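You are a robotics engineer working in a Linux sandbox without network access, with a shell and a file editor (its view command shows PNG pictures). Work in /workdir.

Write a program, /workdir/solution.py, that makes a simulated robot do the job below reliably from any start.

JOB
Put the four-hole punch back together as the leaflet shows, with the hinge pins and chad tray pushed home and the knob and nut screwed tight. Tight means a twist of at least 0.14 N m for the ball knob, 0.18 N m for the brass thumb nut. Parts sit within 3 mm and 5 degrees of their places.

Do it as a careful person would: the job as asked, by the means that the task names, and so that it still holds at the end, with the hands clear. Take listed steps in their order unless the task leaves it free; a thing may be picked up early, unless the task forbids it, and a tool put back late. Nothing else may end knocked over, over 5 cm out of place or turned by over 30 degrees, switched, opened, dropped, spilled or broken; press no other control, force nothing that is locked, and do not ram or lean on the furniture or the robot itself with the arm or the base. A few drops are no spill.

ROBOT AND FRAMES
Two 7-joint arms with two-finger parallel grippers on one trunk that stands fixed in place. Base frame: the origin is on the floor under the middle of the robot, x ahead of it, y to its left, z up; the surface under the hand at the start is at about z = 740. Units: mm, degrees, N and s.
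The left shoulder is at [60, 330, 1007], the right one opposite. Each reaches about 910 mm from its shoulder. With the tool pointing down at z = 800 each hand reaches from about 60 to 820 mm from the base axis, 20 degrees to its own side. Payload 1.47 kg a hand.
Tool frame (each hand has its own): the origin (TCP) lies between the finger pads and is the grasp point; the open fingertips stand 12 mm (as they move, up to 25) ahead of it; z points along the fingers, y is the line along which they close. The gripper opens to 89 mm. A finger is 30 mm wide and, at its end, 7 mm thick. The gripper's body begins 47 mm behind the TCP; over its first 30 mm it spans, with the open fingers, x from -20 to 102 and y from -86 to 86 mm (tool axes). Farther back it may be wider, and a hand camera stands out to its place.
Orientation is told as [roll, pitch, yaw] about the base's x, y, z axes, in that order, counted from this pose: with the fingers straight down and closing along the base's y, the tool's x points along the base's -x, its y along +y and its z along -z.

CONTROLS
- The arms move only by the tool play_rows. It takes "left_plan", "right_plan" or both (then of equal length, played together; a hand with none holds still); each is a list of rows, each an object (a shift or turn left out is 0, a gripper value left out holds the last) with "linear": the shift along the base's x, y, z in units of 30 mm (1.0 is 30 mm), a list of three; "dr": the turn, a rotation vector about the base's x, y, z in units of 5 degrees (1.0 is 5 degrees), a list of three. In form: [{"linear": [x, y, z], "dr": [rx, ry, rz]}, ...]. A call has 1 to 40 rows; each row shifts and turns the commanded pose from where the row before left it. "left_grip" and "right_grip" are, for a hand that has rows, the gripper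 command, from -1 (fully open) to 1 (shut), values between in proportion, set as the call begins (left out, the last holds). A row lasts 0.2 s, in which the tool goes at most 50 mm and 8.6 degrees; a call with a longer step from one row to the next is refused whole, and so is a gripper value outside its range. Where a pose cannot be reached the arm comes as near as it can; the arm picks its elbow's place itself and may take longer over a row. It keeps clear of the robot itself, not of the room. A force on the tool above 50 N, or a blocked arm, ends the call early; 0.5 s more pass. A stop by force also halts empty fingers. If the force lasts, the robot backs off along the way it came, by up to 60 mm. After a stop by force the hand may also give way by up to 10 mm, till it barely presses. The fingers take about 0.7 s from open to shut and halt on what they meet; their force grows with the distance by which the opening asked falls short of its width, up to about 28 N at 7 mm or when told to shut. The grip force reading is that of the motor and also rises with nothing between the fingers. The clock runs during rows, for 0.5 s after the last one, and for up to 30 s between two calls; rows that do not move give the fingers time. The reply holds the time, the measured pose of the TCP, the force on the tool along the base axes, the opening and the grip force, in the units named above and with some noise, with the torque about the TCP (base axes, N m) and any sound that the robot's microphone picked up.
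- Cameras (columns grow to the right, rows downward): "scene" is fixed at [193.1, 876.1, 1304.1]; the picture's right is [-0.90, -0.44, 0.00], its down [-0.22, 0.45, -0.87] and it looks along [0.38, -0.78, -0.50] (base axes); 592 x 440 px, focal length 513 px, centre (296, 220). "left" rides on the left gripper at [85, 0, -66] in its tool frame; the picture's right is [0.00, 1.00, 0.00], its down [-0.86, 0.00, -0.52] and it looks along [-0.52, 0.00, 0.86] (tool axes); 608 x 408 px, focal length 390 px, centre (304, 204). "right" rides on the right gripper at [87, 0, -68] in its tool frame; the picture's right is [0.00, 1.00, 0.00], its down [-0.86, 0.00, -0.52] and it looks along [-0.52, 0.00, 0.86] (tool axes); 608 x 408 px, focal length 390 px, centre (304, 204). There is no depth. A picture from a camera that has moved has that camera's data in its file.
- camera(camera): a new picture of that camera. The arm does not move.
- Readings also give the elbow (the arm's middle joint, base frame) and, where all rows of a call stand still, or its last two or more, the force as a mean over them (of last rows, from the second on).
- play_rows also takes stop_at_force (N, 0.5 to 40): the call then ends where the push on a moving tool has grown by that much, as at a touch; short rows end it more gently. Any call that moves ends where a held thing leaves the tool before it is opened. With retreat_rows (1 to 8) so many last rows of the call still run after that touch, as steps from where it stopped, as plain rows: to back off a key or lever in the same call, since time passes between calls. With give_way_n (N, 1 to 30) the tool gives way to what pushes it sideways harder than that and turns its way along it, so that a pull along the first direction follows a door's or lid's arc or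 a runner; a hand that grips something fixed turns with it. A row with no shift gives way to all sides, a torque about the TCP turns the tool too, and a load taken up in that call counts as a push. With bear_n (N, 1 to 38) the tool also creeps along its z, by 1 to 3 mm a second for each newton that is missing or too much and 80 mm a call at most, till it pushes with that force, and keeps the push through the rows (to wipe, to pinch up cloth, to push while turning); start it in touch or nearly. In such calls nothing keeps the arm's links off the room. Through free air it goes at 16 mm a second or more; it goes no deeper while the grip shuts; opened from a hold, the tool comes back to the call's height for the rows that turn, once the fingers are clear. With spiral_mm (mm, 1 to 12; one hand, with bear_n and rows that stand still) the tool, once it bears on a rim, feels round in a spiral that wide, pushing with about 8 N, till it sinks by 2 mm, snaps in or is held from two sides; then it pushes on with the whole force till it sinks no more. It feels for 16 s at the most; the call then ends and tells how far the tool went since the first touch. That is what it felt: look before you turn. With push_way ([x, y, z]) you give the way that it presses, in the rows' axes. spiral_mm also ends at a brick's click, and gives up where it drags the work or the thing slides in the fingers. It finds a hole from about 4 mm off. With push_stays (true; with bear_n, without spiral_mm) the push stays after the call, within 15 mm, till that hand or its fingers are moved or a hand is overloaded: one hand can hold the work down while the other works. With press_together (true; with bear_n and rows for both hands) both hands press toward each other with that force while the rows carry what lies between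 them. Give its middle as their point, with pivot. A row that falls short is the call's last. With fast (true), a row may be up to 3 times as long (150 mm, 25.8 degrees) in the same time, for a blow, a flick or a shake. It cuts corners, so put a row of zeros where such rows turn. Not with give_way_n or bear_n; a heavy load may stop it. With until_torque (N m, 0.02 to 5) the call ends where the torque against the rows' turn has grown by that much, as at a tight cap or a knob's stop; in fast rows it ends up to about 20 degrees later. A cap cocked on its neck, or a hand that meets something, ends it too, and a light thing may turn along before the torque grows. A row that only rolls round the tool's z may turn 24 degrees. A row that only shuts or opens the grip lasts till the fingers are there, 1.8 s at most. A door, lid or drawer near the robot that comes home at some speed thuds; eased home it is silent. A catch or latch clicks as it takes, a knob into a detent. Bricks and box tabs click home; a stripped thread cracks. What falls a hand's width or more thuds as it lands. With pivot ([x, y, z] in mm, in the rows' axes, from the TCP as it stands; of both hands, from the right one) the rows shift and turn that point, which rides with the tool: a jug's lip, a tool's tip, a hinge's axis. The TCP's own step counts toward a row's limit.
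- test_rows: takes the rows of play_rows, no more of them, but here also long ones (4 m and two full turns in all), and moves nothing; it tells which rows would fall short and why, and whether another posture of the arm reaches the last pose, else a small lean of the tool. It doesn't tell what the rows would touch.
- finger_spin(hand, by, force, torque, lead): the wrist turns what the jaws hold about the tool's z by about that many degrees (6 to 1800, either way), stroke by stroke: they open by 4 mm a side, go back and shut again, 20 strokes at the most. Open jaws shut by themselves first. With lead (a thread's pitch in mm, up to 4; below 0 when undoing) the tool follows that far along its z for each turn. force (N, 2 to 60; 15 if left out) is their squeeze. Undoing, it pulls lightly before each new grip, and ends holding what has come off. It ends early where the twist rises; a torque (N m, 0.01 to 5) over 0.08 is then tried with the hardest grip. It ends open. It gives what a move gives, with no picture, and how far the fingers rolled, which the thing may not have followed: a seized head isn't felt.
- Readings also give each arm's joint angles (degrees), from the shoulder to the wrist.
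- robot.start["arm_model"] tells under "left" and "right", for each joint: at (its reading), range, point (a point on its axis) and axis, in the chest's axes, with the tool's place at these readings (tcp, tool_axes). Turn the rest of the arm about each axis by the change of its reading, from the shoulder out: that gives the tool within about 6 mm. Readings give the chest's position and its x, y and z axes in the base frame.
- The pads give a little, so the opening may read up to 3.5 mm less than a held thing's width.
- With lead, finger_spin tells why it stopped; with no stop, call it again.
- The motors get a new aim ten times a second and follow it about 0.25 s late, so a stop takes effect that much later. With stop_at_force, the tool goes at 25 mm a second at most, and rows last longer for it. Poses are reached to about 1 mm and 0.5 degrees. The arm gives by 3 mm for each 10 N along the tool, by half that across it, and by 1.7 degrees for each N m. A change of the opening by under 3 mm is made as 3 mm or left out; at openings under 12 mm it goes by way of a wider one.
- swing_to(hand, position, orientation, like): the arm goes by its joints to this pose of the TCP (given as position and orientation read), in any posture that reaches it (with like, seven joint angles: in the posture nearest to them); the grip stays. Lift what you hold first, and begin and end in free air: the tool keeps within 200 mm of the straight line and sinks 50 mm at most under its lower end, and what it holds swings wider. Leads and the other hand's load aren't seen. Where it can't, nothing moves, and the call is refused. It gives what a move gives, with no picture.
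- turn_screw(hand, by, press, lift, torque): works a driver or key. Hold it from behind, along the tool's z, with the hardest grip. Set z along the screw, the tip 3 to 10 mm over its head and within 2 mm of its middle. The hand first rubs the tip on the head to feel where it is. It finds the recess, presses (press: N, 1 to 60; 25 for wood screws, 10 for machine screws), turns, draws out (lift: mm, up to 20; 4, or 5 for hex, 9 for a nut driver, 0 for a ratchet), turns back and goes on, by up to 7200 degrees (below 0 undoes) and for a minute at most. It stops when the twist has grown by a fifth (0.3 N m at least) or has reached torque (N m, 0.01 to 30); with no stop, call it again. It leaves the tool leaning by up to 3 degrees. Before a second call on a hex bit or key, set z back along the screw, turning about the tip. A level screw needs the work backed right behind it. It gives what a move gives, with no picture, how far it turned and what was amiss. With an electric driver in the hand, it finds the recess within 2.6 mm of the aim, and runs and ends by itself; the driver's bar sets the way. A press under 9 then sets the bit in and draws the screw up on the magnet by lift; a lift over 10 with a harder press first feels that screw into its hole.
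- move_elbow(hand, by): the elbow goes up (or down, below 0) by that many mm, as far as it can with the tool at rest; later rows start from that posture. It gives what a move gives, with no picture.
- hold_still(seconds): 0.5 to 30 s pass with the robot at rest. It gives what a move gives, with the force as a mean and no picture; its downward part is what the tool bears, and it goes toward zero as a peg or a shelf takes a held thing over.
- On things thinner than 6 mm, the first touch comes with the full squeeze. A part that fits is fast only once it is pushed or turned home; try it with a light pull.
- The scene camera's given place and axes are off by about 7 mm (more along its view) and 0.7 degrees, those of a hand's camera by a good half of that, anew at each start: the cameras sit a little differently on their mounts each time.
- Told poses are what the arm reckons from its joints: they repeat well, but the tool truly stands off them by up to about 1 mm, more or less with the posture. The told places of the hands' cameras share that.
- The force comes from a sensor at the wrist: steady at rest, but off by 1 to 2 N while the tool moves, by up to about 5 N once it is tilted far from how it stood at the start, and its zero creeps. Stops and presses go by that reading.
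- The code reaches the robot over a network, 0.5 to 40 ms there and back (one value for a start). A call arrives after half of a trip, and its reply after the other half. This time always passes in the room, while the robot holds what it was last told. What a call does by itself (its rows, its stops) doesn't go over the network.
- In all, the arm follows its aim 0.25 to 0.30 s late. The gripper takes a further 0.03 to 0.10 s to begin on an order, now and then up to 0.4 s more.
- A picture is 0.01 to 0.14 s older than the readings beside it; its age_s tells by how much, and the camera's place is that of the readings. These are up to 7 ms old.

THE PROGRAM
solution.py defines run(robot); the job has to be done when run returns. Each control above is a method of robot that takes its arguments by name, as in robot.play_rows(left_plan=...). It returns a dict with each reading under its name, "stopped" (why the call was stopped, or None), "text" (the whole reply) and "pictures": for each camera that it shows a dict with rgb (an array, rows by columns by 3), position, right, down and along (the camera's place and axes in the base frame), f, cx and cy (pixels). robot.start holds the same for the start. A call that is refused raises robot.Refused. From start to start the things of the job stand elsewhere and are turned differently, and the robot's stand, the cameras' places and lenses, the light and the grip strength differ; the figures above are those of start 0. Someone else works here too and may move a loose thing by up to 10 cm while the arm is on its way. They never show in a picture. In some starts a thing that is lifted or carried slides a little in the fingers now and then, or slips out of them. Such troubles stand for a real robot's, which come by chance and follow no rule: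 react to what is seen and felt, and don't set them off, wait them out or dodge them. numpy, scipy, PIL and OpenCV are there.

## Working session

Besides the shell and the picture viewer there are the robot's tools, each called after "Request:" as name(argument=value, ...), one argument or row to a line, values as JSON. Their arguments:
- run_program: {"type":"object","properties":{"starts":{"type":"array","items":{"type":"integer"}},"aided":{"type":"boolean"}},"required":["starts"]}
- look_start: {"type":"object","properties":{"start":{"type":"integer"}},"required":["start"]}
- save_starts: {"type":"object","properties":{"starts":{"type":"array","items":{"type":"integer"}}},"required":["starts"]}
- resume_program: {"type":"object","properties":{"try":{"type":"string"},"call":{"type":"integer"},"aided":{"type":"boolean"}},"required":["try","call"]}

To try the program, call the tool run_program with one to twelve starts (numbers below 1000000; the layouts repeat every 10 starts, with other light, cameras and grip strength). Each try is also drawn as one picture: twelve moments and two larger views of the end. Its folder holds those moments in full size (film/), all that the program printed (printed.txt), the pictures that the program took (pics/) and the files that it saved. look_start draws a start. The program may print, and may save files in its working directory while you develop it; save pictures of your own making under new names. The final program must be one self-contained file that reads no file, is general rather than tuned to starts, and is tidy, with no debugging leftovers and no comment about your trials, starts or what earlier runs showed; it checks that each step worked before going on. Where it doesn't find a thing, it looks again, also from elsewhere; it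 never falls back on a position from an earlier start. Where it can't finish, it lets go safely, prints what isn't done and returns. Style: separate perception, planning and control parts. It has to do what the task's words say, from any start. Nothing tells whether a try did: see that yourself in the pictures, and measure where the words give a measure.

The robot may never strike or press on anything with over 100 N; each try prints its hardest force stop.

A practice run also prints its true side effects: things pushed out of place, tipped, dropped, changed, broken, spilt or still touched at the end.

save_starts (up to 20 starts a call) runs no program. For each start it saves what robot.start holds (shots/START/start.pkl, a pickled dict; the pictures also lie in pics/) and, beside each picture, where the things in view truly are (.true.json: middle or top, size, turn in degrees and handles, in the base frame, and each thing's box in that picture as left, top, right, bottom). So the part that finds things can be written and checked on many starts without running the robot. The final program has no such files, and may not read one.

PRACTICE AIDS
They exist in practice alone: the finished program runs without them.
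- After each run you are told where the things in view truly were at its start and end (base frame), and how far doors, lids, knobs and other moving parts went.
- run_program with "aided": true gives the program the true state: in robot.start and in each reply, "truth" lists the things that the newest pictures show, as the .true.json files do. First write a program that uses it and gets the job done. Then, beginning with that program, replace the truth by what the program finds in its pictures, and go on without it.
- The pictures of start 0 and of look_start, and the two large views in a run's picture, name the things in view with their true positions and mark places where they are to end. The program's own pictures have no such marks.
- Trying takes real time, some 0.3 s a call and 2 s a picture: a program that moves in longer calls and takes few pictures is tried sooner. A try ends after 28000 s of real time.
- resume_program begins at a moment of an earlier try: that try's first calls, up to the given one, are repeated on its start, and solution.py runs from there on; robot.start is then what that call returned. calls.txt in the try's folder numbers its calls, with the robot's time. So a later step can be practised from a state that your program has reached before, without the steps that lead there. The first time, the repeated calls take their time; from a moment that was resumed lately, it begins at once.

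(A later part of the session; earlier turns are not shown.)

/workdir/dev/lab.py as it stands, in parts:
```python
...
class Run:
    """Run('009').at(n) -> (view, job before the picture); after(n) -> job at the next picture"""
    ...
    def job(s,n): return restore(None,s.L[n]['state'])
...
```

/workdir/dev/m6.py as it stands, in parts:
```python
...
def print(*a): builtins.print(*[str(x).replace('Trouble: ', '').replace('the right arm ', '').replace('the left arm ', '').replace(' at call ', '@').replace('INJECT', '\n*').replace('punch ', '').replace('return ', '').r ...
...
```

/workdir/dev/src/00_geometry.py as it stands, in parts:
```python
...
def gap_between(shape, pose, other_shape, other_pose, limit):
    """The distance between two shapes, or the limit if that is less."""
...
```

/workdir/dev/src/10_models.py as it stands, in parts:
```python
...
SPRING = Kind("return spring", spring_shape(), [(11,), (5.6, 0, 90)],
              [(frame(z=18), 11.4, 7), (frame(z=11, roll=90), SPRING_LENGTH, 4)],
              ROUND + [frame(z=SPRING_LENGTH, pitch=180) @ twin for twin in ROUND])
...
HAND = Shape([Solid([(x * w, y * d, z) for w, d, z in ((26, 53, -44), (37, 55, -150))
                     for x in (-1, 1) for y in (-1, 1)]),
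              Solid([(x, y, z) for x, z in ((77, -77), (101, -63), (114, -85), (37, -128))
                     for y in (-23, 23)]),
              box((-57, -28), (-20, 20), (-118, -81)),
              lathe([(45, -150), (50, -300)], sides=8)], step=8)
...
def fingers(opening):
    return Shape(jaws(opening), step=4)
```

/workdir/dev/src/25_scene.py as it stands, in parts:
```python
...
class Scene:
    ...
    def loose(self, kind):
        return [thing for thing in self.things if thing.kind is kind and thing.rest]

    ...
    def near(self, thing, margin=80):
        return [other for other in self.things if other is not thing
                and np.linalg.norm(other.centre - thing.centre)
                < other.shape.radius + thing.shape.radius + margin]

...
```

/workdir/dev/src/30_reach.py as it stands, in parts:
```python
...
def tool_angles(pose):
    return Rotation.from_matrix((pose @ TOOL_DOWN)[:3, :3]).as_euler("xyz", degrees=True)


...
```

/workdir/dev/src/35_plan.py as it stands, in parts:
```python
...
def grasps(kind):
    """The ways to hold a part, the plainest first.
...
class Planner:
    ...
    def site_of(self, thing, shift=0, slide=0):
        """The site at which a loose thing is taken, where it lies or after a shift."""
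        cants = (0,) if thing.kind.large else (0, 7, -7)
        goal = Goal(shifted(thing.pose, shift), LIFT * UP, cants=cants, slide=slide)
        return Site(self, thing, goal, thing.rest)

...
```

```bash
cd /workdir/dev; sed -n '/^def gap_between/,/^def /p' src/00_geometry.py; cat > /tmp/a.py <<'E'
from lab import *
R=Run('052_start197')
j=R.job(281); sc,P=j.scene,j.planner; print([t.centre for t in sc.loose(SPRING)]); th=sc.loose(SPRING)[0]
for a in j.arms: a.setbacks=[]
S=P.site_of(th); out={}
def gaps(tool,w): return {o.kind.name[:3]+n:round(float(gap_between(sh,tool,o.shape,o.pose,9)),1) for o in sc.near(th,30) for n,sh in (('F',fingers(round(w))),('H',HAND))}
for hand in (0,1):
  c=S.costs[hand]
  for i in np.argsort(-c):
    g=S.grasps[S.index[i]]; tool=S.tools[i]; an=tool_angles(tool)
    if g.width>20 and abs(an[2])<20 and -35<an[1]<5 and abs(g.pinch[0,3])>10: out[tuple(an.round()),g.pinch[0,3]]=(hand,round(c[i],1),tool,g)
for k,(h,c,tool,g) in sorted(out.items()): print(np.array(k[0]),k[1],h,c,gaps(tool,g.width+8))
E
PYTHONPATH=$PYTHONPATH:. python /tmp/a.py
```

```text
def gap_between(shape, pose, other_shape, other_pose, limit):
    """The distance between two shapes, or the limit if that is less."""
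    relative = inverse(other_pose) @ pose
    apart = np.linalg.norm(carry(relative, shape.centre) - other_shape.centre)
    if apart < shape.radius + other_shape.radius + limit:
        limit = other_shape.gap(carry(relative, shape.points), limit)
        limit = shape.gap(carry(inverse(relative), other_shape.points), limit)
    return limit


[array([631.57,  58.52, 750.06])]
[ -7. -35.  -2.] -13.5 1 inf {'bedF': 5.6, 'bedH': 9.0, 'leaF': 3.5, 'leaH': 9.0, 'racF': -11.8, 'racH': 5.0}
[ -7. -35.  -2.] -11.0 1 inf {'bedF': 6.2, 'bedH': 9.0, 'leaF': 1.4, 'leaH': 9.0, 'racF': -10.2, 'racH': 7.2}
[ -7. -35.  -2.] 11.0 1 inf {'bedF': 5.7, 'bedH': 9.0, 'leaF': -5.6, 'leaH': 9.0, 'racF': 5.4, 'racH': 9.0}
[ -7. -35.  -2.] 13.5 1 inf {'bedF': 5.7, 'bedH': 9.0, 'leaF': -6.1, 'leaH': 9.0, 'racF': 6.8, 'racH': 9.0}
[ -7. -30.  -2.] -13.5 1 inf {'bedF': 6.0, 'bedH': 9.0, 'leaF': 3.5, 'leaH': 9.0, 'racF': -10.4, 'racH': 9.0}
[ -7. -30.  -2.] -11.0 1 inf {'bedF': 6.0, 'bedH': 9.0, 'leaF': 1.3, 'leaH': 9.0, 'racF': -9.0, 'racH': 9.0}
[ -7. -30.  -2.] 11.0 1 inf {'bedF': 5.7, 'bedH': 9.0, 'leaF': -6.1, 'leaH': 6.0, 'racF': 7.3, 'racH': 9.0}
[ -7. -30.  -2.] 13.5 1 inf {'bedF': 5.7, 'bedH': 9.0, 'leaF': -6.6, 'leaH': 4.8, 'racF': 9.0, 'racH': 9.0}
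[ -7. -25.  -2.] -13.5 1 inf {'bedF': 5.9, 'bedH': 9.0, 'leaF': 3.5, 'leaH': 9.0, 'racF': -8.9, 'racH': 9.0}
[ -7. -25.  -2.] -11.0 1 inf {'bedF': 6.5, 'bedH': 9.0, 'leaF': 1.2, 'leaH': 9.0, 'racF': -6.6, 'racH': 9.0}
[ -7. -25.  -2.] 11.0 1 inf {'bedF': 6.5, 'bedH': 9.0, 'leaF': -6.6, 'leaH': 1.0, 'racF': 9.0, 'racH': 9.0}
[ -7. -25.  -2.] 13.5 1 inf {'bedF': 6.5, 'bedH': 9.0, 'leaF': -7.1, 'leaH': 1.3, 'racF': 9.0, 'racH': 9.0}
[ -7. -20.  -2.] -13.5 1 inf {'bedF': 6.8, 'bedH': 9.0, 'leaF': 4.1, 'leaH': 9.0, 'racF': -7.2, 'racH': 9.0}
[ -7. -20.  -2.] -11.0 1 inf {'bedF': 6.2, 'bedH': 9.0, 'leaF': 1.2, 'leaH': 9.0, 'racF': -5.6, 'racH': 9.0}
[ -7. -20.  -2.] 11.0 1 inf {'bedF': 6.2, 'bedH': 9.0, 'leaF': -7.6, 'leaH': -1.6, 'racF': 9.0, 'racH': 9.0}
[ -7. -20.  -2.] 13.5 1 inf {'bedF': 5.6, 'bedH': 9.0, 'leaF': -8.3, 'leaH': -1.9, 'racF': 9.0, 'racH': 9.0}
[ -7. -15.  -2.] -13.5 1 inf {'bedF': 6.2, 'bedH': 9.0, 'leaF': 3.0, 'leaH': 9.0, 'racF': -5.6, 'racH': 9.0}
[ -7. -15.  -2.] -11.0 1 inf {'bedF': 6.2, 'bedH': 9.0, 'leaF': 1.2, 'leaH': 8.2, 'racF': -3.8, 'racH': 9.0}
[ -7. -15.  -2.] 11.0 1 inf {'bedF': 6.2, 'bedH': 9.0, 'leaF': -8.4, 'leaH': -6.3, 'racF': 9.0, 'racH': 9.0}
[ -7. -15.  -2.] 13.5 1 inf {'bedF': 7.3, 'bedH': 9.0, 'leaF': -9.0, 'leaH': -7.0, 'racF': 9.0, 'racH': 9.0}
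[ -7. -10.  -2.] -13.5 1 inf {'bedF': 6.7, 'bedH': 9.0, 'leaF': 3.3, 'leaH': 5.2, 'racF': -4.5, 'racH': 9.0}
[ -7. -10.  -2.] -11.0 1 inf {'bedF': 6.7, 'bedH': 9.0, 'leaF': 1.2, 'leaH': 3.1, 'racF': -2.7, 'racH': 9.0}
[ -7. -10.  -2.] 11.0 1 inf {'bedF': 9.0, 'bedH': 9.0, 'leaF': -9.1, 'leaH': -11.5, 'racF': 9.0, 'racH': 9.0}
[ -7. -10.  -2.] 13.5 1 inf {'bedF': 9.0, 'bedH': 9.0, 'leaF': -9.1, 'leaH': -11.7, 'racF': 9.0, 'racH': 9.0}
[-7. -5. -2.] -13.5 1 inf {'bedF': 5.9, 'bedH': 9.0, 'leaF': 3.6, 'leaH': -0.2, 'racF': -2.8, 'racH': 9.0}
[-7. -5. -2.] -11.0 1 inf {'bedF': 5.8, 'bedH': 9.0, 'leaF': 1.3, 'leaH': -2.9, 'racF': -0.7, 'racH': 9.0}
[-7. -5. -2.] 11.0 1 inf {'bedF': 9.0, 'bedH': 9.0, 'leaF': -9.6, 'leaH': -15.8, 'racF': 9.0, 'racH': 9.0}
[-7. -5. -2.] 13.5 1 inf {'bedF': 9.0, 'bedH': 9.0, 'leaF': -9.3, 'leaH': -16.9, 'racF': 9.0, 'racH': 9.0}
[-7.  0. -2.] -13.5 1 inf {'bedF': 5.6, 'bedH': 9.0, 'leaF': 3.8, 'leaH': -6.9, 'racF': -1.4, 'racH': 9.0}
[-7.  0. -2.] -11.0 1 inf {'bedF': 5.6, 'bedH': 9.0, 'leaF': 1.4, 'leaH': -8.3, 'racF': 1.1, 'racH': 9.0}
[-7.  0. -2.] 11.0 1 inf {'bedF': 9.0, 'bedH': 9.0, 'leaF': -9.6, 'leaH': -21.1, 'racF': 9.0, 'racH': 9.0}
[-7.  0. -2.] 13.5 1 inf {'bedF': 9.0, 'bedH': 9.0, 'leaF': -9.6, 'leaH': -23.6, 'racF': 9.0, 'racH': 9.0}
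[-7.  5. -2.] -13.5 1 inf {'bedF': 6.2, 'bedH': 9.0, 'leaF': -0.3, 'leaH': -9.7, 'racF': -1.8, 'racH': 9.0}
[-7.  5. -2.] -11.0 1 inf {'bedF': 6.4, 'bedH': 9.0, 'leaF': -2.4, 'leaH': -12.2, 'racF': 0.7, 'racH': 9.0}
[-7.  5. -2.] 11.0 1 inf {'bedF': 9.0, 'bedH': 9.0, 'leaF': -9.9, 'leaH': -27.4, 'racF': 9.0, 'racH': 9.0}
[-7.  5. -2.] 13.5 1 inf {'bedF': 9.0, 'bedH': 9.0, 'leaF': -9.9, 'leaH': -27.7, 'racF': 9.0, 'racH': 9.0}
[  0. -35.  -2.] -13.5 1 inf {'bedF': 1.9, 'bedH': 9.0, 'leaF': 3.2, 'leaH': 9.0, 'racF': -11.6, 'racH': 9.0}
[  0. -35.  -2.] -11.0 1 inf {'bedF': 3.3, 'bedH': 9.0, 'leaF': 1.2, 'leaH': 9.0, 'racF': -10.1, 'racH': 9.0}
[  0. -35.  -2.] 11.0 1 inf {'bedF': 1.4, 'bedH': 9.0, 'leaF': -3.8, 'leaH': 9.0, 'racF': 5.6, 'racH': 9.0}
[  0. -35.  -2.] 13.5 1 6.6 {'bedF': 1.4, 'bedH': 9.0, 'leaF': -3.8, 'leaH': 9.0, 'racF': 7.6, 'racH': 9.0}
[  0. -30.  -2.] -13.5 1 inf {'bedF': 3.4, 'bedH': 9.0, 'leaF': 3.2, 'leaH': 9.0, 'racF': -9.9, 'racH': 9.0}
[  0. -30.  -2.] -11.0 1 inf {'bedF': 3.3, 'bedH': 9.0, 'leaF': 1.1, 'leaH': 9.0, 'racF': -8.6, 'racH': 9.0}
[  0. -30.  -2.] 11.0 1 5.4 {'bedF': 2.6, 'bedH': 9.0, 'leaF': -3.8, 'leaH': 5.8, 'racF': 7.7, 'racH': 9.0}
[  0. -30.  -2.] 13.5 1 5.8 {'bedF': 2.6, 'bedH': 9.0, 'leaF': -3.8, 'leaH': 5.3, 'racF': 9.0, 'racH': 9.0}
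[  0. -25.  -2.] -13.5 1 inf {'bedF': 3.3, 'bedH': 9.0, 'leaF': 3.1, 'leaH': 9.0, 'racF': -8.8, 'racH': 9.0}
[  0. -25.  -2.] -11.0 1 inf {'bedF': 3.2, 'bedH': 9.0, 'leaF': 1.0, 'leaH': 9.0, 'racF': -6.6, 'racH': 9.0}
[  0. -25.  -2.] 11.0 1 4.9 {'bedF': 2.9, 'bedH': 9.0, 'leaF': -3.8, 'leaH': 2.2, 'racF': 9.0, 'racH': 9.0}
[  0. -25.  -2.] 13.5 1 5.3 {'bedF': 2.9, 'bedH': 9.0, 'leaF': -3.8, 'leaH': 2.3, 'racF': 9.0, 'racH': 9.0}
[  0. -20.  -2.] -13.5 1 inf {'bedF': 2.7, 'bedH': 9.0, 'leaF': 2.7, 'leaH': 9.0, 'racF': -6.9, 'racH': 9.0}
[  0. -20.  -2.] -11.0 1 inf {'bedF': 2.7, 'bedH': 9.0, 'leaF': 1.0, 'leaH': 9.0, 'racF': -5.5, 'racH': 9.0}
[  0. -20.  -2.] 11.0 1 3.9 {'bedF': 2.7, 'bedH': 9.0, 'leaF': -3.8, 'leaH': -0.7, 'racF': 9.0, 'racH': 9.0}
[  0. -20.  -2.] 13.5 1 4.3 {'bedF': 3.5, 'bedH': 9.0, 'leaF': -3.9, 'leaH': -2.5, 'racF': 9.0, 'racH': 9.0}
[  0. -15.  -2.] -13.5 1 inf {'bedF': 3.0, 'bedH': 9.0, 'leaF': 3.0, 'leaH': 9.0, 'racF': -5.6, 'racH': 9.0}
[  0. -15.  -2.] -11.0 1 inf {'bedF': 3.0, 'bedH': 9.0, 'leaF': 1.0, 'leaH': 8.3, 'racF': -3.2, 'racH': 9.0}
[  0. -15.  -2.] 11.0 1 2.6 {'bedF': 6.0, 'bedH': 9.0, 'leaF': -3.8, 'leaH': -6.6, 'racF': 9.0, 'racH': 9.0}
[  0. -15.  -2.] 13.5 1 2.3 {'bedF': 8.0, 'bedH': 9.0, 'leaF': -3.9, 'leaH': -9.3, 'racF': 9.0, 'racH': 9.0}
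[  0. -10.  -2.] -13.5 1 inf {'bedF': 2.7, 'bedH': 9.0, 'leaF': 3.3, 'leaH': 2.2, 'racF': -4.5, 'racH': 9.0}
[  0. -10.  -2.] -11.0 1 inf {'bedF': 2.7, 'bedH': 9.0, 'leaF': 1.1, 'leaH': 0.8, 'racF': -2.7, 'racH': 9.0}
[  0. -10.  -2.] 11.0 1 2.4 {'bedF': 9.0, 'bedH': 9.0, 'leaF': -4.6, 'leaH': -11.6, 'racF': 9.0, 'racH': 9.0}
[  0. -10.  -2.] 13.5 1 2.1 {'bedF': 9.0, 'bedH': 9.0, 'leaF': -7.1, 'leaH': -14.0, 'racF': 9.0, 'racH': 9.0}
[-0. -5. -2.] -13.5 1 inf {'bedF': 1.6, 'bedH': 9.0, 'leaF': 3.6, 'leaH': -3.4, 'racF': -2.7, 'racH': 9.0}
[ 0. -5. -2.] -11.0 1 2.3 {'bedF': 1.6, 'bedH': 9.0, 'leaF': 1.2, 'leaH': -5.9, 'racF': -0.7, 'racH': 9.0}
[ 0. -5. -2.] 11.0 1 1.7 {'bedF': 9.0, 'bedH': 9.0, 'leaF': -7.9, 'leaH': -16.0, 'racF': 9.0, 'racH': 9.0}
[ 0. -5. -2.] 13.5 1 2.0 {'bedF': 9.0, 'bedH': 9.0, 'leaF': -7.9, 'leaH': -18.5, 'racF': 9.0, 'racH': 9.0}
[ 0. -0. -2.] -13.5 1 1.7 {'bedF': 1.8, 'bedH': 9.0, 'leaF': 3.8, 'leaH': -7.2, 'racF': -1.4, 'racH': 9.0}
[ 0.  0. -2.] -11.0 1 1.4 {'bedF': 1.8, 'bedH': 9.0, 'leaF': 1.4, 'leaH': -9.0, 'racF': 1.1, 'racH': 9.0}
[ 0.  0. -2.] 11.0 1 1.4 {'bedF': 9.0, 'bedH': 9.0, 'leaF': -7.0, 'leaH': -22.7, 'racF': 9.0, 'racH': 9.0}
[ 0. -0. -2.] 13.5 1 1.7 {'bedF': 9.0, 'bedH': 9.0, 'leaF': -7.0, 'leaH': -23.8, 'racF': 9.0, 'racH': 9.0}
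[ 0.  5. -2.] -13.5 1 2.0 {'bedF': 2.9, 'bedH': 9.0, 'leaF': -0.0, 'leaH': -10.2, 'racF': -1.6, 'racH': 9.0}
[ 0.  5. -2.] -11.0 1 1.6 {'bedF': 5.4, 'bedH': 9.0, 'leaF': -2.3, 'leaH': -12.6, 'racF': 0.9, 'racH': 9.0}
[ 0.  5. -2.] 11.0 1 2.3 {'bedF': 9.0, 'bedH': 9.0, 'leaF': -7.2, 'leaH': -27.5, 'racF': 9.0, 'racH': 9.0}
[ 0.  5. -2.] 13.5 1 inf {'bedF': 9.0, 'bedH': 9.0, 'leaF': -7.0, 'leaH': -28.5, 'racF': 9.0, 'racH': 9.0}
[  7. -35.  -2.] -13.5 1 inf {'bedF': -3.6, 'bedH': -2.8, 'leaF': 1.6, 'leaH': 9.0, 'racF': -11.4, 'racH': 9.0}
[  7. -35.  -2.] -11.0 1 inf {'bedF': -3.4, 'bedH': -2.8, 'leaF': -1.1, 'leaH': 9.0, 'racF': -10.5, 'racH': 9.0}
[  7. -35.  -2.] 11.0 1 inf {'bedF': -3.5, 'bedH': -2.8, 'leaF': -4.4, 'leaH': 9.0, 'racF': 5.3, 'racH': 9.0}
[  7. -35.  -2.] 13.5 1 inf {'bedF': -3.7, 'bedH': -2.8, 'leaF': -4.2, 'leaH': 8.0, 'racF': 6.8, 'racH': 9.0}
[  7. -30.  -2.] -13.5 1 inf {'bedF': -3.6, 'bedH': -2.9, 'leaF': 1.7, 'leaH': 9.0, 'racF': -10.7, 'racH': 9.0}
[  7. -30.  -2.] -11.0 1 inf {'bedF': -3.5, 'bedH': -2.9, 'leaF': -0.9, 'leaH': 9.0, 'racF': -8.1, 'racH': 9.0}
[  7. -30.  -2.] 11.0 1 inf {'bedF': -1.8, 'bedH': -2.9, 'leaF': -4.4, 'leaH': 3.3, 'racF': 7.4, 'racH': 9.0}
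[  7. -30.  -2.] 13.5 1 inf {'bedF': -2.1, 'bedH': -2.9, 'leaF': -4.2, 'leaH': 2.0, 'racF': 9.0, 'racH': 9.0}
[  7. -25.  -2.] -13.5 1 inf {'bedF': -3.7, 'bedH': -2.9, 'leaF': 2.2, 'leaH': 9.0, 'racF': -8.2, 'racH': 9.0}
[  7. -25.  -2.] -11.0 1 inf {'bedF': -3.5, 'bedH': -2.9, 'leaF': -0.7, 'leaH': 9.0, 'racF': -6.8, 'racH': 9.0}
[  7. -25.  -2.] 11.0 1 inf {'bedF': 0.2, 'bedH': -2.9, 'leaF': -4.4, 'leaH': -2.7, 'racF': 9.0, 'racH': 9.0}
[  7. -25.  -2.] 13.5 1 inf {'bedF': 1.0, 'bedH': -2.9, 'leaF': -4.2, 'leaH': -3.1, 'racF': 9.0, 'racH': 9.0}
[  7. -20.  -2.] -13.5 1 inf {'bedF': -3.5, 'bedH': -2.8, 'leaF': 1.8, 'leaH': 9.0, 'racF': -7.0, 'racH': 9.0}
[  7. -20.  -2.] -11.0 1 inf {'bedF': -3.5, 'bedH': -2.8, 'leaF': -0.3, 'leaH': 9.0, 'racF': -5.4, 'racH': 9.0}
[  7. -20.  -2.] 11.0 1 inf {'bedF': 3.3, 'bedH': -2.8, 'leaF': -4.4, 'leaH': -6.7, 'racF': 9.0, 'racH': 9.0}
[  7. -20.  -2.] 13.5 1 inf {'bedF': 4.4, 'bedH': -2.6, 'leaF': -4.2, 'leaH': -6.2, 'racF': 9.0, 'racH': 9.0}
[  7. -15.  -2.] -13.5 1 inf {'bedF': -3.7, 'bedH': -2.5, 'leaF': 2.9, 'leaH': 9.0, 'racF': -6.0, 'racH': 9.0}
[  7. -15.  -2.] -11.0 1 inf {'bedF': -3.5, 'bedH': -2.5, 'leaF': 0.0, 'leaH': 6.4, 'racF': -3.3, 'racH': 9.0}
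[  7. -15.  -2.] 11.0 1 inf {'bedF': 7.1, 'bedH': -2.4, 'leaF': -4.4, 'leaH': -10.5, 'racF': 9.0, 'racH': 9.0}
[  7. -15.  -2.] 13.5 1 inf {'bedF': 8.5, 'bedH': -2.3, 'leaF': -4.2, 'leaH': -9.8, 'racF': 9.0, 'racH': 9.0}
[  7. -10.  -2.] -13.5 1 inf {'bedF': -3.7, 'bedH': -2.1, 'leaF': 2.8, 'leaH': 1.0, 'racF': -4.2, 'racH': 9.0}
[  7. -10.  -2.] -11.0 1 inf {'bedF': -3.5, 'bedH': -2.2, 'leaF': 0.4, 'leaH': -2.1, 'racF': -2.1, 'racH': 9.0}
[  7. -10.  -2.] 11.0 1 inf {'bedF': 9.0, 'bedH': -2.1, 'leaF': -4.6, 'leaH': -14.1, 'racF': 9.0, 'racH': 9.0}
[  7. -10.  -2.] 13.5 1 inf {'bedF': 9.0, 'bedH': -2.1, 'leaF': -5.9, 'leaH': -16.2, 'racF': 9.0, 'racH': 9.0}
[ 7. -5. -2.] -13.5 1 inf {'bedF': -3.5, 'bedH': -1.9, 'leaF': 3.4, 'leaH': -4.7, 'racF': -2.7, 'racH': 9.0}
[ 7. -5. -2.] -11.0 1 inf {'bedF': -2.2, 'bedH': -1.9, 'leaF': 0.9, 'leaH': -5.9, 'racF': -0.7, 'racH': 9.0}
[ 7. -5. -2.] 11.0 1 inf {'bedF': 9.0, 'bedH': -1.9, 'leaF': -7.2, 'leaH': -18.0, 'racF': 9.0, 'racH': 9.0}
[ 7. -5. -2.] 13.5 1 inf {'bedF': 9.0, 'bedH': -1.9, 'leaF': -6.8, 'leaH': -18.4, 'racF': 9.0, 'racH': 9.0}
[ 7.  0. -2.] -13.5 1 inf {'bedF': -2.1, 'bedH': -1.7, 'leaF': 3.8, 'leaH': -10.8, 'racF': -1.4, 'racH': 9.0}
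[ 7.  0. -2.] -11.0 1 inf {'bedF': 0.2, 'bedH': -1.7, 'leaF': 1.4, 'leaH': -12.8, 'racF': 1.1, 'racH': 9.0}
[ 7.  0. -2.] 11.0 1 inf {'bedF': 9.0, 'bedH': 1.9, 'leaF': -7.1, 'leaH': -23.7, 'racF': 9.0, 'racH': 9.0}
[ 7.  0. -2.] 13.5 1 inf {'bedF': 9.0, 'bedH': 4.5, 'leaF': -7.0, 'leaH': -23.7, 'racF': 9.0, 'racH': 9.0}
[ 7.  5. -2.] -13.5 1 inf {'bedF': 2.1, 'bedH': -1.4, 'leaF': 1.0, 'leaH': -14.1, 'racF': -1.4, 'racH': 9.0}
[ 7.  5. -2.] -11.0 1 inf {'bedF': 4.3, 'bedH': -1.4, 'leaF': -0.6, 'leaH': -14.1, 'racF': 1.1, 'racH': 9.0}
[ 7.  5. -2.] 11.0 1 inf {'bedF': 9.0, 'bedH': 9.0, 'leaF': -7.1, 'leaH': -28.3, 'racF': 9.0, 'racH': 9.0}
[ 7.  5. -2.] 13.5 1 inf {'bedF': 9.0, 'bedH': 9.0, 'leaF': -7.2, 'leaH': -28.8, 'racF': 9.0, 'racH': 9.0}
```

```bash
cd /workdir/dev; wc -l src/*; cat src/40_arm*
```

```text
   198 src/00_geometry.py
   268 src/10_models.py
   351 src/20_vision.py
   597 src/25_scene.py
    90 src/30_reach.py
   429 src/35_plan.py
   200 src/40_arm.py
   584 src/50_job.py
    13 src/60_run.py
  2730 total
# ======================================================================================
# Control: the arms
# ======================================================================================

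class Trouble(Exception):
    """A step did not work as meant."""


class Lost(Exception):
    """The job cannot be finished."""


class Link:
    """The robot's controls, with its newest readings."""

    def __init__(self, robot):
        self.robot = robot
        self.readings = robot.start

    def call(self, control, **arguments):
        try:
            reply = getattr(self.robot, control)(**arguments)
        except self.robot.Refused as refusal:
            raise Trouble(f"{control} was refused: {refusal}") from refusal
        if "left_position" in reply:
            self.readings = reply
        return reply


class Arm:
    """One arm with its gripper and camera. `aim` is the pose that it is told to hold."""

    ELBOW_UP = [60, -28, -30, 122, -14, 82, -143]

    def __init__(self, link, name):
        self.link, self.name = link, name
        start = link.robot.start
        shoulder = np.add(start["arm_model"][name]["point"][0], start["chest position"])
        self.reach = Reach(shoulder)
        self.camera = Camera(start["pictures"][name], self.pose)
        self.aim, self.readings_of_aim = self.pose, 1
        self.load = self.resting = None  # the part in the fingers, and how it lay on its spot
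        self.grasp = self.held = None  # how it was taken, and its pose in the tool's frame now
        self.setbacks = []  # poses that the arm could not get to in the present step
        self.way_out = None  # where to back off to from close work
        self.berth = tool_pose((330, 480 * self.reach.side, 1050), 60 * self.reach.side)
        self.parked = False

    def reading(self, what):
        return self.link.readings[f"{self.name}_{what}"]

    @property
    def pose(self):
        return frame(*self.reading("position"), *self.reading("orientation")) @ TOOL_DOWN

    @property
    def force(self):
        return np.array(self.reading("force"), float)

    @property
    def opening(self):
        return float(self.reading("width"))

    @property
    def last_joint(self):
        return self.reading("joint angles")[6]

    @property
    def sag(self):
        """How far the elbow is below its highest place."""
        return float(self.reach.posture(self.pose).elbow - self.reading("elbow")[2])

    def reluctance(self, tool):
        """A cost for poses like those that the arm could not get to."""
        return 4 * sum((np.linalg.norm((tool - pose)[..., :3, 3], axis=-1) < 140)
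                       & (np.abs(tool - pose)[..., :3, :3].max((-2, -1)) < 0.27)
                       for pose in self.setbacks)

    def look(self):
        reply = self.link.call("camera", camera=self.name)
        return View(reply["pictures"][self.name], self.camera, self.opening)

    def rows(self, poses, stride):
        """The rows that lead through the poses, turning the way that the wrist can."""
        return self.rows_through(self.reach.path(self.aim, self.last_joint, poses, stride))

    def rows_through(self, steps):
        rows, last = [], self.aim
        for pose in steps:
            rows.append({"linear": ((pose[:3, 3] - last[:3, 3]) / 30).tolist(),
                         "dr": (turn_between(last, pose) / 5).tolist()})
            last = pose
        return rows

    def play(self, rows, **options):
        return self.link.call("play_rows", **{f"{self.name}_plan": rows}, **options)

    def grip(self, opening):
        return {f"{self.name}_grip": float(np.clip(1 - opening / 44.6, -1, 1))}

    def open_to(self, opening):
        self.play([{}], **self.grip(opening))

    def holds(self):
        return self.load is not None and self.opening > 4

    def check_load(self):
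        if self.load and not self.holds():
            raise Trouble(f"the {self.load.kind.name} has slipped from the fingers")

    def give_up(self, why, goal):
        self.aim, self.readings_of_aim = self.pose, 0
        if self.holds() or not self.load:
            self.setbacks.append(goal)
        raise Trouble(f"the {self.name} arm {why}")

    def could_follow(self, poses):
        """Whether the arm, from its present posture, would keep to a way through the poses."""
        steps = list(self.reach.path(self.aim, self.last_joint, poses, 40))
        rows = self.rows_through(steps[::-(1 + len(steps) // 41)][::-1]) or [{}]
        reply = self.link.call("test_rows", **{f"{self.name}_plan": rows})
        return f"{self.name} hand would fall short" not in reply

    def move(self, *poses, stride=40.0, rest=1):
        """Goes through free air by way of the poses, and rests for so many rows."""
        rows = self.rows(poses, stride) + [{}] * rest
        for start in range(0, len(rows), 40):
            stopped = self.play(rows[start:start + 40])["stopped"]
            if stopped:
                self.give_up(stopped, poses[-1])
        self.note_aim(poses[-1])
        self.check_load()

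    def raise_elbow(self):
        """Brings the elbow back up if an awkward pose has left it low."""
        if self.sag > 50:
            with contextlib.suppress(Trouble):
                self.link.call("move_elbow", hand=self.name, by=self.sag - 10)

    def untangle(self):
        """Rises as far as it can, and swings by its joints to its berth, elbow up."""
        inward = 60 * unit((self.berth - self.aim)[:3, 3] * [1, 1, 0])
        try:
            self.move(shifted(self.aim, 50 * UP),
                      shifted(self.aim, inward + (self.berth - self.aim)[2, 3] * UP), stride=15)
        except Trouble:
            self.check_load()
        self.link.call("swing_to", hand=self.name, position=self.berth[:3, 3].tolist(),
                       orientation=tool_angles(self.berth).tolist(), like=self.ELBOW_UP)
        self.aim, self.readings_of_aim, self.parked = self.pose, 0, True
        self.check_load()

    def lift(self):
        self.move(shifted(self.aim, 25 * UP), stride=12, rest=0)

    def note_aim(self, meant):
        """Updates the aim from where the unloaded tool has come to rest."""
        shift, turn = self.pose[:3, 3] - meant[:3, 3], turn_between(meant, self.pose)
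        if np.linalg.norm(shift) > 1.8 or np.linalg.norm(turn) > 1.0:
            self.readings_of_aim = 0
        self.readings_of_aim += 1
        share = max(1 / self.readings_of_aim, 0.25)
        self.aim = shifted(meant, share * shift)
        self.aim[:3, :3] = Rotation.from_rotvec(share * turn, True).as_matrix() @ meant[:3, :3]
        if np.linalg.norm(shift) > 8 or np.linalg.norm(turn) > 5:
            self.give_up("fell short of its aim", meant)

    def feel(self, goal, force, stride):
        """Goes toward the goal till something pushes back with that force; tells if it did."""
        rows, way = self.rows([goal], stride), unit(goal[:3, 3] - self.aim[:3, 3])
        for start in range(0, len(rows), 40):
            stopped = self.play(rows[start:start + 40], stop_at_force=force)["stopped"]
            if stopped and "as much as was asked" not in stopped:
                self.give_up(stopped, goal)
            if stopped:
                self.aim = shifted(goal, way * ((self.pose[:3, 3] - goal[:3, 3]) @ way))
                return True
        self.note_aim(goal)
        return False

    def reach_for(self, tool):
        """Brings the open fingers round a part, with care."""
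        if self.feel(tool, 5, 5):
            self.setbacks.append(tool)
            raise Trouble(f"the {self.name} hand met something")

    def roll(self, angle, opening, step=22.0, **options):
        """Sets the opening and rolls the hand; tells how far, and if the torque stopped it."""
        angle = np.clip(angle, -38 * step, 38 * step)
        count = int(abs(angle) / step) + 1
        row = {"dr": (self.aim[:3, 2] * angle / count / 5).tolist()}
        stopped = self.play([{}] + [row] * count, **self.grip(opening), **options)["stopped"]
        if stopped and "torque grew" not in stopped:
            self.give_up(stopped, self.aim)
        if stopped:
            angle = bearing((inverse(self.aim) @ self.pose)[:3, 0])
        self.aim = self.aim @ frame(yaw=angle)
        return angle, bool(stopped)
```

```bash
cd /workdir/dev; cat src/30_reach*; cat src/60_run*
```

```text
# ======================================================================================
# Planning: reach
# ======================================================================================

TOOL_DOWN = np.diag([-1.0, 1.0, -1.0, 1.0])

# stretch: from shoulder to wrist; room: how much nearer the wrist may come to the body;
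# bend: of the wrist; twist: of the last joint, 0 and 360 at its ends;
# flip: above 0 where the wrist is bent upward; elbow: its height.
Posture = namedtuple("Posture", "stretch room bend twist flip elbow")


def beyond(value, limit):
    return np.maximum(value - limit, 0)


def tool_pose(position, yaw, pitch=0.0):
    return frame(*position, pitch=pitch, yaw=yaw) @ TOOL_DOWN


def tool_angles(pose):
    return Rotation.from_matrix((pose @ TOOL_DOWN)[:3, :3]).as_euler("xyz", degrees=True)


class Reach:
    """What an arm can do with its elbow up."""

    UPPER_ARM, FOREARM, WRIST_BACK, WRIST_OFFSET = 297.7, 351.2, 247.0, 76.0
    FOREARM_KINK = np.radians(12.6)

    def __init__(self, shoulder):
        self.shoulder = shoulder
        self.side = np.sign(shoulder[1])

    def posture(self, pose):
        """The posture for a tool pose, or for each in an array of them."""
        axis = pose[..., :3, 2]
        hub = pose[..., :3, 3] - self.WRIST_BACK * axis - self.shoulder
        forearm = ahead = unit(hub * [1, 1, 0])
        for _ in range(3):
            outward = unit(forearm - dot(forearm, axis)[..., None] * axis)
            wrist = hub - self.WRIST_OFFSET * outward
            stretch = np.linalg.norm(wrist, axis=-1)
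            cosine = ((stretch ** 2 + self.FOREARM ** 2 - self.UPPER_ARM ** 2)
                      / (2 * stretch * self.FOREARM))
            rise = np.arcsin(wrist[..., 2] / stretch) - np.arccos(np.clip(cosine, -1, 1))
            slope = rise[..., None] - self.FOREARM_KINK
            forearm = unit(wrist * [1, 1, 0]) * np.cos(slope) + UP * np.sin(slope)
        twist = self.side * (bearing(np.einsum("...i,...ij", outward, pose[..., :3, :3])) - 180)
        x, y, z = (wrist + self.shoulder).T
        to_trunk = np.hypot(x, beyond(abs(y), 160))
        to_other_shoulder = np.linalg.norm(hub + self.shoulder * [0, 2, 0], axis=-1)
        return Posture(stretch, np.min([to_trunk, stretch, to_other_shoulder - 80], axis=0) - 175,
                       angle_between(forearm, axis), (twist + 18) % 360 - 18,
                       -dot(outward, ahead), z - self.FOREARM * np.sin(rise))

    def passable(self, pose):
        posture = self.posture(pose)
        return posture.stretch < 645 and posture.room > -10

    def strain(self, pose):
        """How awkward the pose is: 0 if it is easy, infinite if it is out of reach."""
        stretch, room, bend, twist, flip, _ = self.posture(pose)
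        barred = ((stretch > 642) | (room < 0) | (bend < 12)
                  | (stretch > 600) & (abs(twist - 180) > 174))
        return (np.where(barred, np.inf, 0) + beyond(stretch, 610) / 9 + beyond(50, room) / 20
                + beyond(30, bend) / 8 + beyond(abs(twist - 165), 155) / 10 + 5 * beyond(flip, 0))

    def wound_angles(self, pose, twist):
        """The tool's angles, with whole turns added to the yaw to suit the twist."""
        angles = tool_angles(pose)
        expected = bearing(pose[:3, 3] - self.shoulder) + self.side * twist
        angles[2] = expected + wrap(angles[2] - expected)
        return angles

    def path(self, start, last_joint, poses, stride):
        """Poses in short steps from the start through the given ones; short legs go slowly."""
        position, angles = start[:3, 3], self.wound_angles(start, last_joint + 170)
        for pose in poses:
            shift = pose[:3, 3] - position
            turn = self.wound_angles(pose, self.posture(pose).twist) - angles
            if abs(wrap(turn[2])) < 12 and np.linalg.norm(shift[:2]) < 40:
                turn[2] = wrap(turn[2])
            length = np.linalg.norm(shift)
            count = int(max(length / stride, min(length / 15, 8), np.linalg.norm(turn) / 8) + 0.999)
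            for share in np.arange(1, count + 1) / count:
                yield frame(*position + share * shift, *angles + share * turn) @ TOOL_DOWN
            position, angles = position + shift, angles + turn




def run(robot):
    job = Job(robot)
    try:
        job.persist(job.explore)
        job.assemble()
    except Lost as reason:
        print(f"Giving up: {reason}.")
    finally:
        job.stand_down()
        left = ", ".join(seat.name for seat in job.left_to_do())
        print(f"Not done: {left}." if left else "The punch is assembled.")
```

```bash
cd /workdir/dev; sed -n 1,300p src/50_job.py
```

```text
# ======================================================================================
# Control: getting about and looking round
# ======================================================================================

# Where to look for a lost part, counted from the wall behind the leaflet's stand.
SWEEP = ((-410, 0), (-410, 240), (-110, 245), (-200, 460), (-410, 480), (-560, 240),
         (-560, 0), (-560, -240), (-410, -240), (-110, -245), (-200, -460), (-410, -480))


class Surveyor:
    """Moves the hands through free air, one at a time, and keeps the scene up to date."""

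    def __init__(self, robot):
        self.link = Link(robot)
        self.arms = [Arm(self.link, name) for name in ("right", "left")]
        self.scene = self.planner = None
        self.focus = None  # where the hands last worked
        self.inspected = []  # the odd spots that were looked into in the present step

    def go(self, arm, pose, rest=2):
        for other in self.arms:
            if other is not arm:
                self.park(other)
        self.travel(arm, pose, rest)

    def travel(self, arm, pose, rest):
        arm.raise_elbow()
        for last_try in (False, True):
            poses = self.planner.route(arm, pose) if self.planner else [pose]
            if poses and (last_try or arm.could_follow(poses)):
                arm.parked = False
                return arm.move(*poses, stride=25 if arm.load else 40, rest=rest)
            if not last_try and (poses or self.planner.clear_above(arm, arm.aim, 1)):
                arm.untangle()
        arm.give_up("has no clear way", pose)

    def park(self, arm):
        if not arm.parked:
            self.travel(arm, arm.berth, 0)
            arm.parked = True

    def look_at(self, arm, point, span, yaw, pitch, unlike=()):
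        """A list with a view of the point, or an empty one if the camera cannot get there."""
        tool = self.planner.vantage(arm, point, span, yaw, pitch, unlike)
        if tool is None:
            return []
        self.go(arm, tool)
        if arm.opening < 80:
            arm.open_to(89)
        return [arm.look()]

    def begin_scene(self, bed):
        self.scene = Scene(Thing(BED, bed, BED.rests[0]))
        self.planner = Planner(self.scene, self.arms)

    def explore(self):
        """Finds the bed, corrects the cameras by it, and finds all else on the table."""
        views = []
        for x, y in ((420, 110), (380, 260), (480, 40)):
            for arm in reversed(self.arms):
                self.go(arm, tool_pose((x, y * arm.reach.side, 1040), 0, 15))
                views.append(arm.look())
                views[-1].learn_table()
            bed = spot_bed(views, USUAL_TABLE)
            if bed is None:
                continue
            self.begin_scene(bed)
            self.scene.things.append(Thing(STAND, bed @ frame(60)))
            close = []
            for arm in self.arms:
                close += self.views_of_bed(arm)
                views += self.views_of_table(arm)
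            bed = calibrate(close, BED.shape, bed)
            if edge_score(BED.shape, bed, close) > 0.42:
                self.begin_scene(bed)
                return self.scene.update(views + close[::3], bed[:3, 3], np.array([380, 660]))
        raise Lost("the bed is not to be seen")

    def views_of_bed(self, arm):
        side, bed = arm.reach.side, self.scene.bed.pose
        for y, span, yaw, pitch in ((60, 330, 0, 5), (80, 260, 50, 10), (90, 240, 0, -15)):
            yield from self.look_at(arm, carry(bed, (0, side * y, 30)), span, side * yaw, pitch)

    def views_of_table(self, arm):
        side, bed = arm.reach.side, self.scene.bed.pose
        for x, y in ((-170, 110), (0, 200), (100, 290), (90, 450), (-170, 400)):
            point = carry(bed, (x, side * y, 0))
            yield from self.look_at(arm, point, 400, bearing(point - arm.reach.shoulder), 15)

    def nearer_arm(self, point):
        return min(self.arms, key=lambda arm: np.linalg.norm(point - arm.reach.shoulder))

    def views_of(self, point, span):
        """Views of a point from three sides."""
        arm = self.nearer_arm(point)
        ahead, views = bearing(point - arm.reach.shoulder), []
        for turn, pitch in ((10, 20), (40, 0), (110, 5)):
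            views += self.look_at(arm, point, span, ahead + arm.reach.side * turn, pitch, views)
        return views

    def survey(self, point):
        """Looks at the table round a point, and there for the parts that are missing."""
        point = np.array([point[0], point[1], self.scene.table])
        views = self.views_of(point, 340)
        if not views:
            return
        self.scene.follow_bed(views)
        self.scene.update(views, point, 220)
        for kind in self.scene.missing():
            chart = self.scene.odd_chart(kind, views, point, 220)
            if not self.scene.look_for_lying(kind, chart):
                self.inspect(kind, self.scene.leads(chart.odd_spots(range(10, 65, 6)), 0.07)[:2])

    def inspect(self, kind, leads):
        """Takes a closer look at the leads, till a part of that kind is found."""
        for point in leads:
            if all(np.linalg.norm((point - other)[:2]) > 15 for other in self.inspected):
                chart = self.scene.odd_chart(kind, self.views_of(point, 250), point, 60)
                for nearby in self.scene.leads(chart.odd_spots(range(6, 80, 4)), 0.05)[:1]:
                    if self.scene.look_for_leaning(kind, chart, nearby):
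                        return
                self.inspected.append(point)

    def find(self, kind):
        """The loose parts of that kind.

        If none is known, it searches the whole table, then where one seemed to be, and at
        last goes by its best hunch.
        """
        places = [carry(self.scene.wall, (x, y, 0)) for x, y in SWEEP]
        while not self.scene.loose(kind):
            if places or self.scene.mirages:
                self.survey((places or self.scene.mirages).pop(0))
            elif not self.scene.trust_hunch(kind):
                raise Lost(f"no loose {kind.name} is to be seen")
        # Seats are filled from the right, so parts far from the left arm are used up first.
        return sorted(self.scene.loose(kind), key=lambda thing: (
            thing.spot[2, 3] < self.scene.table + 1,
            -np.linalg.norm(thing.centre - self.arms[1].reach.shoulder)))


# ======================================================================================
# Control: taking and setting down parts
# ======================================================================================

class Handler(Surveyor):
    """Picks parts up, sets them down, and gets out of trouble."""

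    def line_up(self, kind, goal):
        """A part and its transfer to the goal. If need be, it is first laid down anew."""
        for _ in range(6):
            thing, plan = self.choose(self.find(kind), goal)
            if plan is None:
                self.make_room(thing)
            elif plan.rest:
                self.lay_anew(thing, plan)
            else:
                return thing, plan
        raise Trouble(f"the {kind.name} does not come to lie well")

    def choose(self, things, goal):
        """The first of the things that is easy to bring to the goal, or else the easiest."""
        options = []
        for thing in things:
            plan = self.planner.transfer(thing, goal)
            if plan and plan.cost < EASY:
                return thing, plan
            options.append((plan.cost if plan else np.inf, thing))
        for slide, (_, thing) in itertools.product((0, SLIDE), sorted(options, key=first)):
            plan = self.planner.transfer(thing, goal, self.planner.halts(thing), slide)
            if plan:
                return thing, plan
        return things[0], None

    def lay_anew(self, thing, plan):
        self.set_down(self.pick(thing, plan), plan.put @ plan.grasp.held, plan.rest)

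    def make_room(self, thing):
        """Gets a part out of a tight place, or else takes its neighbour away."""
        self.focus = thing.centre
        for plan_for, carry_out in ((self.planner.drag, self.drag),
                                    (self.planner.eviction, self.lay_anew)):
            plan = plan_for(thing)
            if plan:
                carry_out(*plan)
                return self.survey(thing.centre)
        self.scene.dismiss(thing)
        raise Trouble(f"no hand can bring the {thing.kind.name} there")

    def drag(self, arm, tool, shift):
        """Slides a part along under the tips of shut fingers."""
        arm.open_to(0)
        self.approach(arm, shifted(tool, 30 * UP))
        arm.feel(shifted(tool, -8 * UP), 3, 1.4)
        arm.setbacks.append(tool)
        goal = shifted(arm.aim, shift - 2.5 * UP)
        arm.play(arm.rows([shifted(arm.aim, -2.5 * UP), goal], 3), stop_at_force=FIRM)
        arm.aim, arm.way_out = arm.pose, shifted(arm.pose, 30 * UP)
        self.withdraw(arm)

    def pick(self, thing, plan):
        """Looks at the part from close by, and grips it; gives the arm."""
        arm, offset = plan.arm, inverse(thing.pose) @ plan.pick
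        self.focus = thing.centre
        arm.open_to(plan.opening)
        above = shifted(plan.pick, plan.slide + (120 if thing.kind.large else LIFT) * UP)
        self.go(arm, self.planner.overlook(arm, above, thing.centre))
        if not self.scene.confirms(thing, arm.look()):
            if thing in self.scene.things:
                arm.setbacks.append(plan.pick)
                self.focus = None  # no survey tells better than this view which way up it is
            raise Trouble(f"the {thing.kind.name} does not lie as it did")
        tool = thing.pose @ offset
        self.approach(arm, shifted(tool, plan.slide if plan.slide.any() else 30 * UP), rest=0)
        arm.reach_for(tool)
        error = inverse(arm.pose) @ tool
        arm.open_to(0)
        if not -4 < arm.opening - plan.grasp.width < 2:
            arm.open_to(plan.opening)
            self.scene.dismiss(thing)
            raise Trouble(f"the fingers missed the {thing.kind.name}")
        self.scene.things.remove(thing)
        arm.load, arm.way_out = thing, None
        arm.resting = inverse(thing.spot) @ tool @ plan.grasp.held
        error = frame(error[0, 3], 0, error[2, 3], pitch=np.degrees(error[0, 2]))
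        arm.grasp, arm.held = plan.grasp, error @ plan.grasp.held
        if plan.slide.any():
            arm.move(shifted(arm.aim, plan.slide), stride=6)
        return arm

    def approach(self, arm, pose, rest=2):
        """Goes to where close work begins, and notes that as the way out of it."""
        self.go(arm, pose, rest)
        arm.way_out = pose

    def withdraw(self, arm):
        pose, arm.way_out = arm.way_out, None
        if pose is not None:
            arm.move(pose, stride=15, rest=2)

    def study_load(self, arm):
        """Finds how the load sits in the fingers; gives the view."""
        view = arm.look()
        arm.held = self.scene.fit_load(arm.load, arm.held, arm.grasp.pinch, view)
        return view

    def set_down(self, arm, pose, rest):
        """Carries the load to that pose on the table, and leaves it there."""
        arm.lift()
        tool = pose @ inverse(arm.grasp.held)
        self.approach(arm, shifted(tool, LIFT * UP))
        self.focus = pose[:3, 3]
        self.study_load(arm)
        if self.planner.admits(arm, pose @ inverse(arm.held)):
            tool = pose @ inverse(arm.held)
            arm.move(shifted(tool, LIFT * UP), shifted(tool, 20 * UP))
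        depth = min(12, self.planner.headroom(tool, arm.opening) + 6)
        arm.feel(shifted(tool, -depth * UP), 4, 2.5)
        thing = self.let_go(arm)
        thing.pose, thing.rest = pose, rest
        self.scene.things.append(thing)
        self.withdraw(arm)

    def let_go(self, arm):
        arm.open_to(arm.opening + RELEASE_PLAY + 1)
        thing, arm.load = arm.load, None
        return thing

    def empty_hands(self):
        """Backs out of close work, and sets down whatever is still held."""
        for arm in self.arms:
            if arm.load and not arm.holds():
                arm.load, self.focus = None, arm.pose[:3, 3]
            self.withdraw(arm)
            if arm.load:
                self.set_down(arm, self.planner.put_aside(arm), arm.load.rest)

    def take_stock(self):
        """Looks at the place where things went wrong, and on the bed for what is missing."""
        self.survey(self.focus)
        if self.scene.bed.evidence < 0:
            self.survey(self.scene.bed.centre)
        for y in (-80, 80):
            if self.scene.missing():
                self.survey(carry(self.scene.bed.pose, (-20, y, 0)))

    def stand_down(self):
        """Ends with both hands empty and away from the work."""
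        for _ in range(3):
            with contextlib.suppress(Trouble):
                self.empty_hands()
                for arm in self.arms:
                    self.park(arm)
                return


# ======================================================================================
# Control: the steps of the leaflet
# ======================================================================================
```

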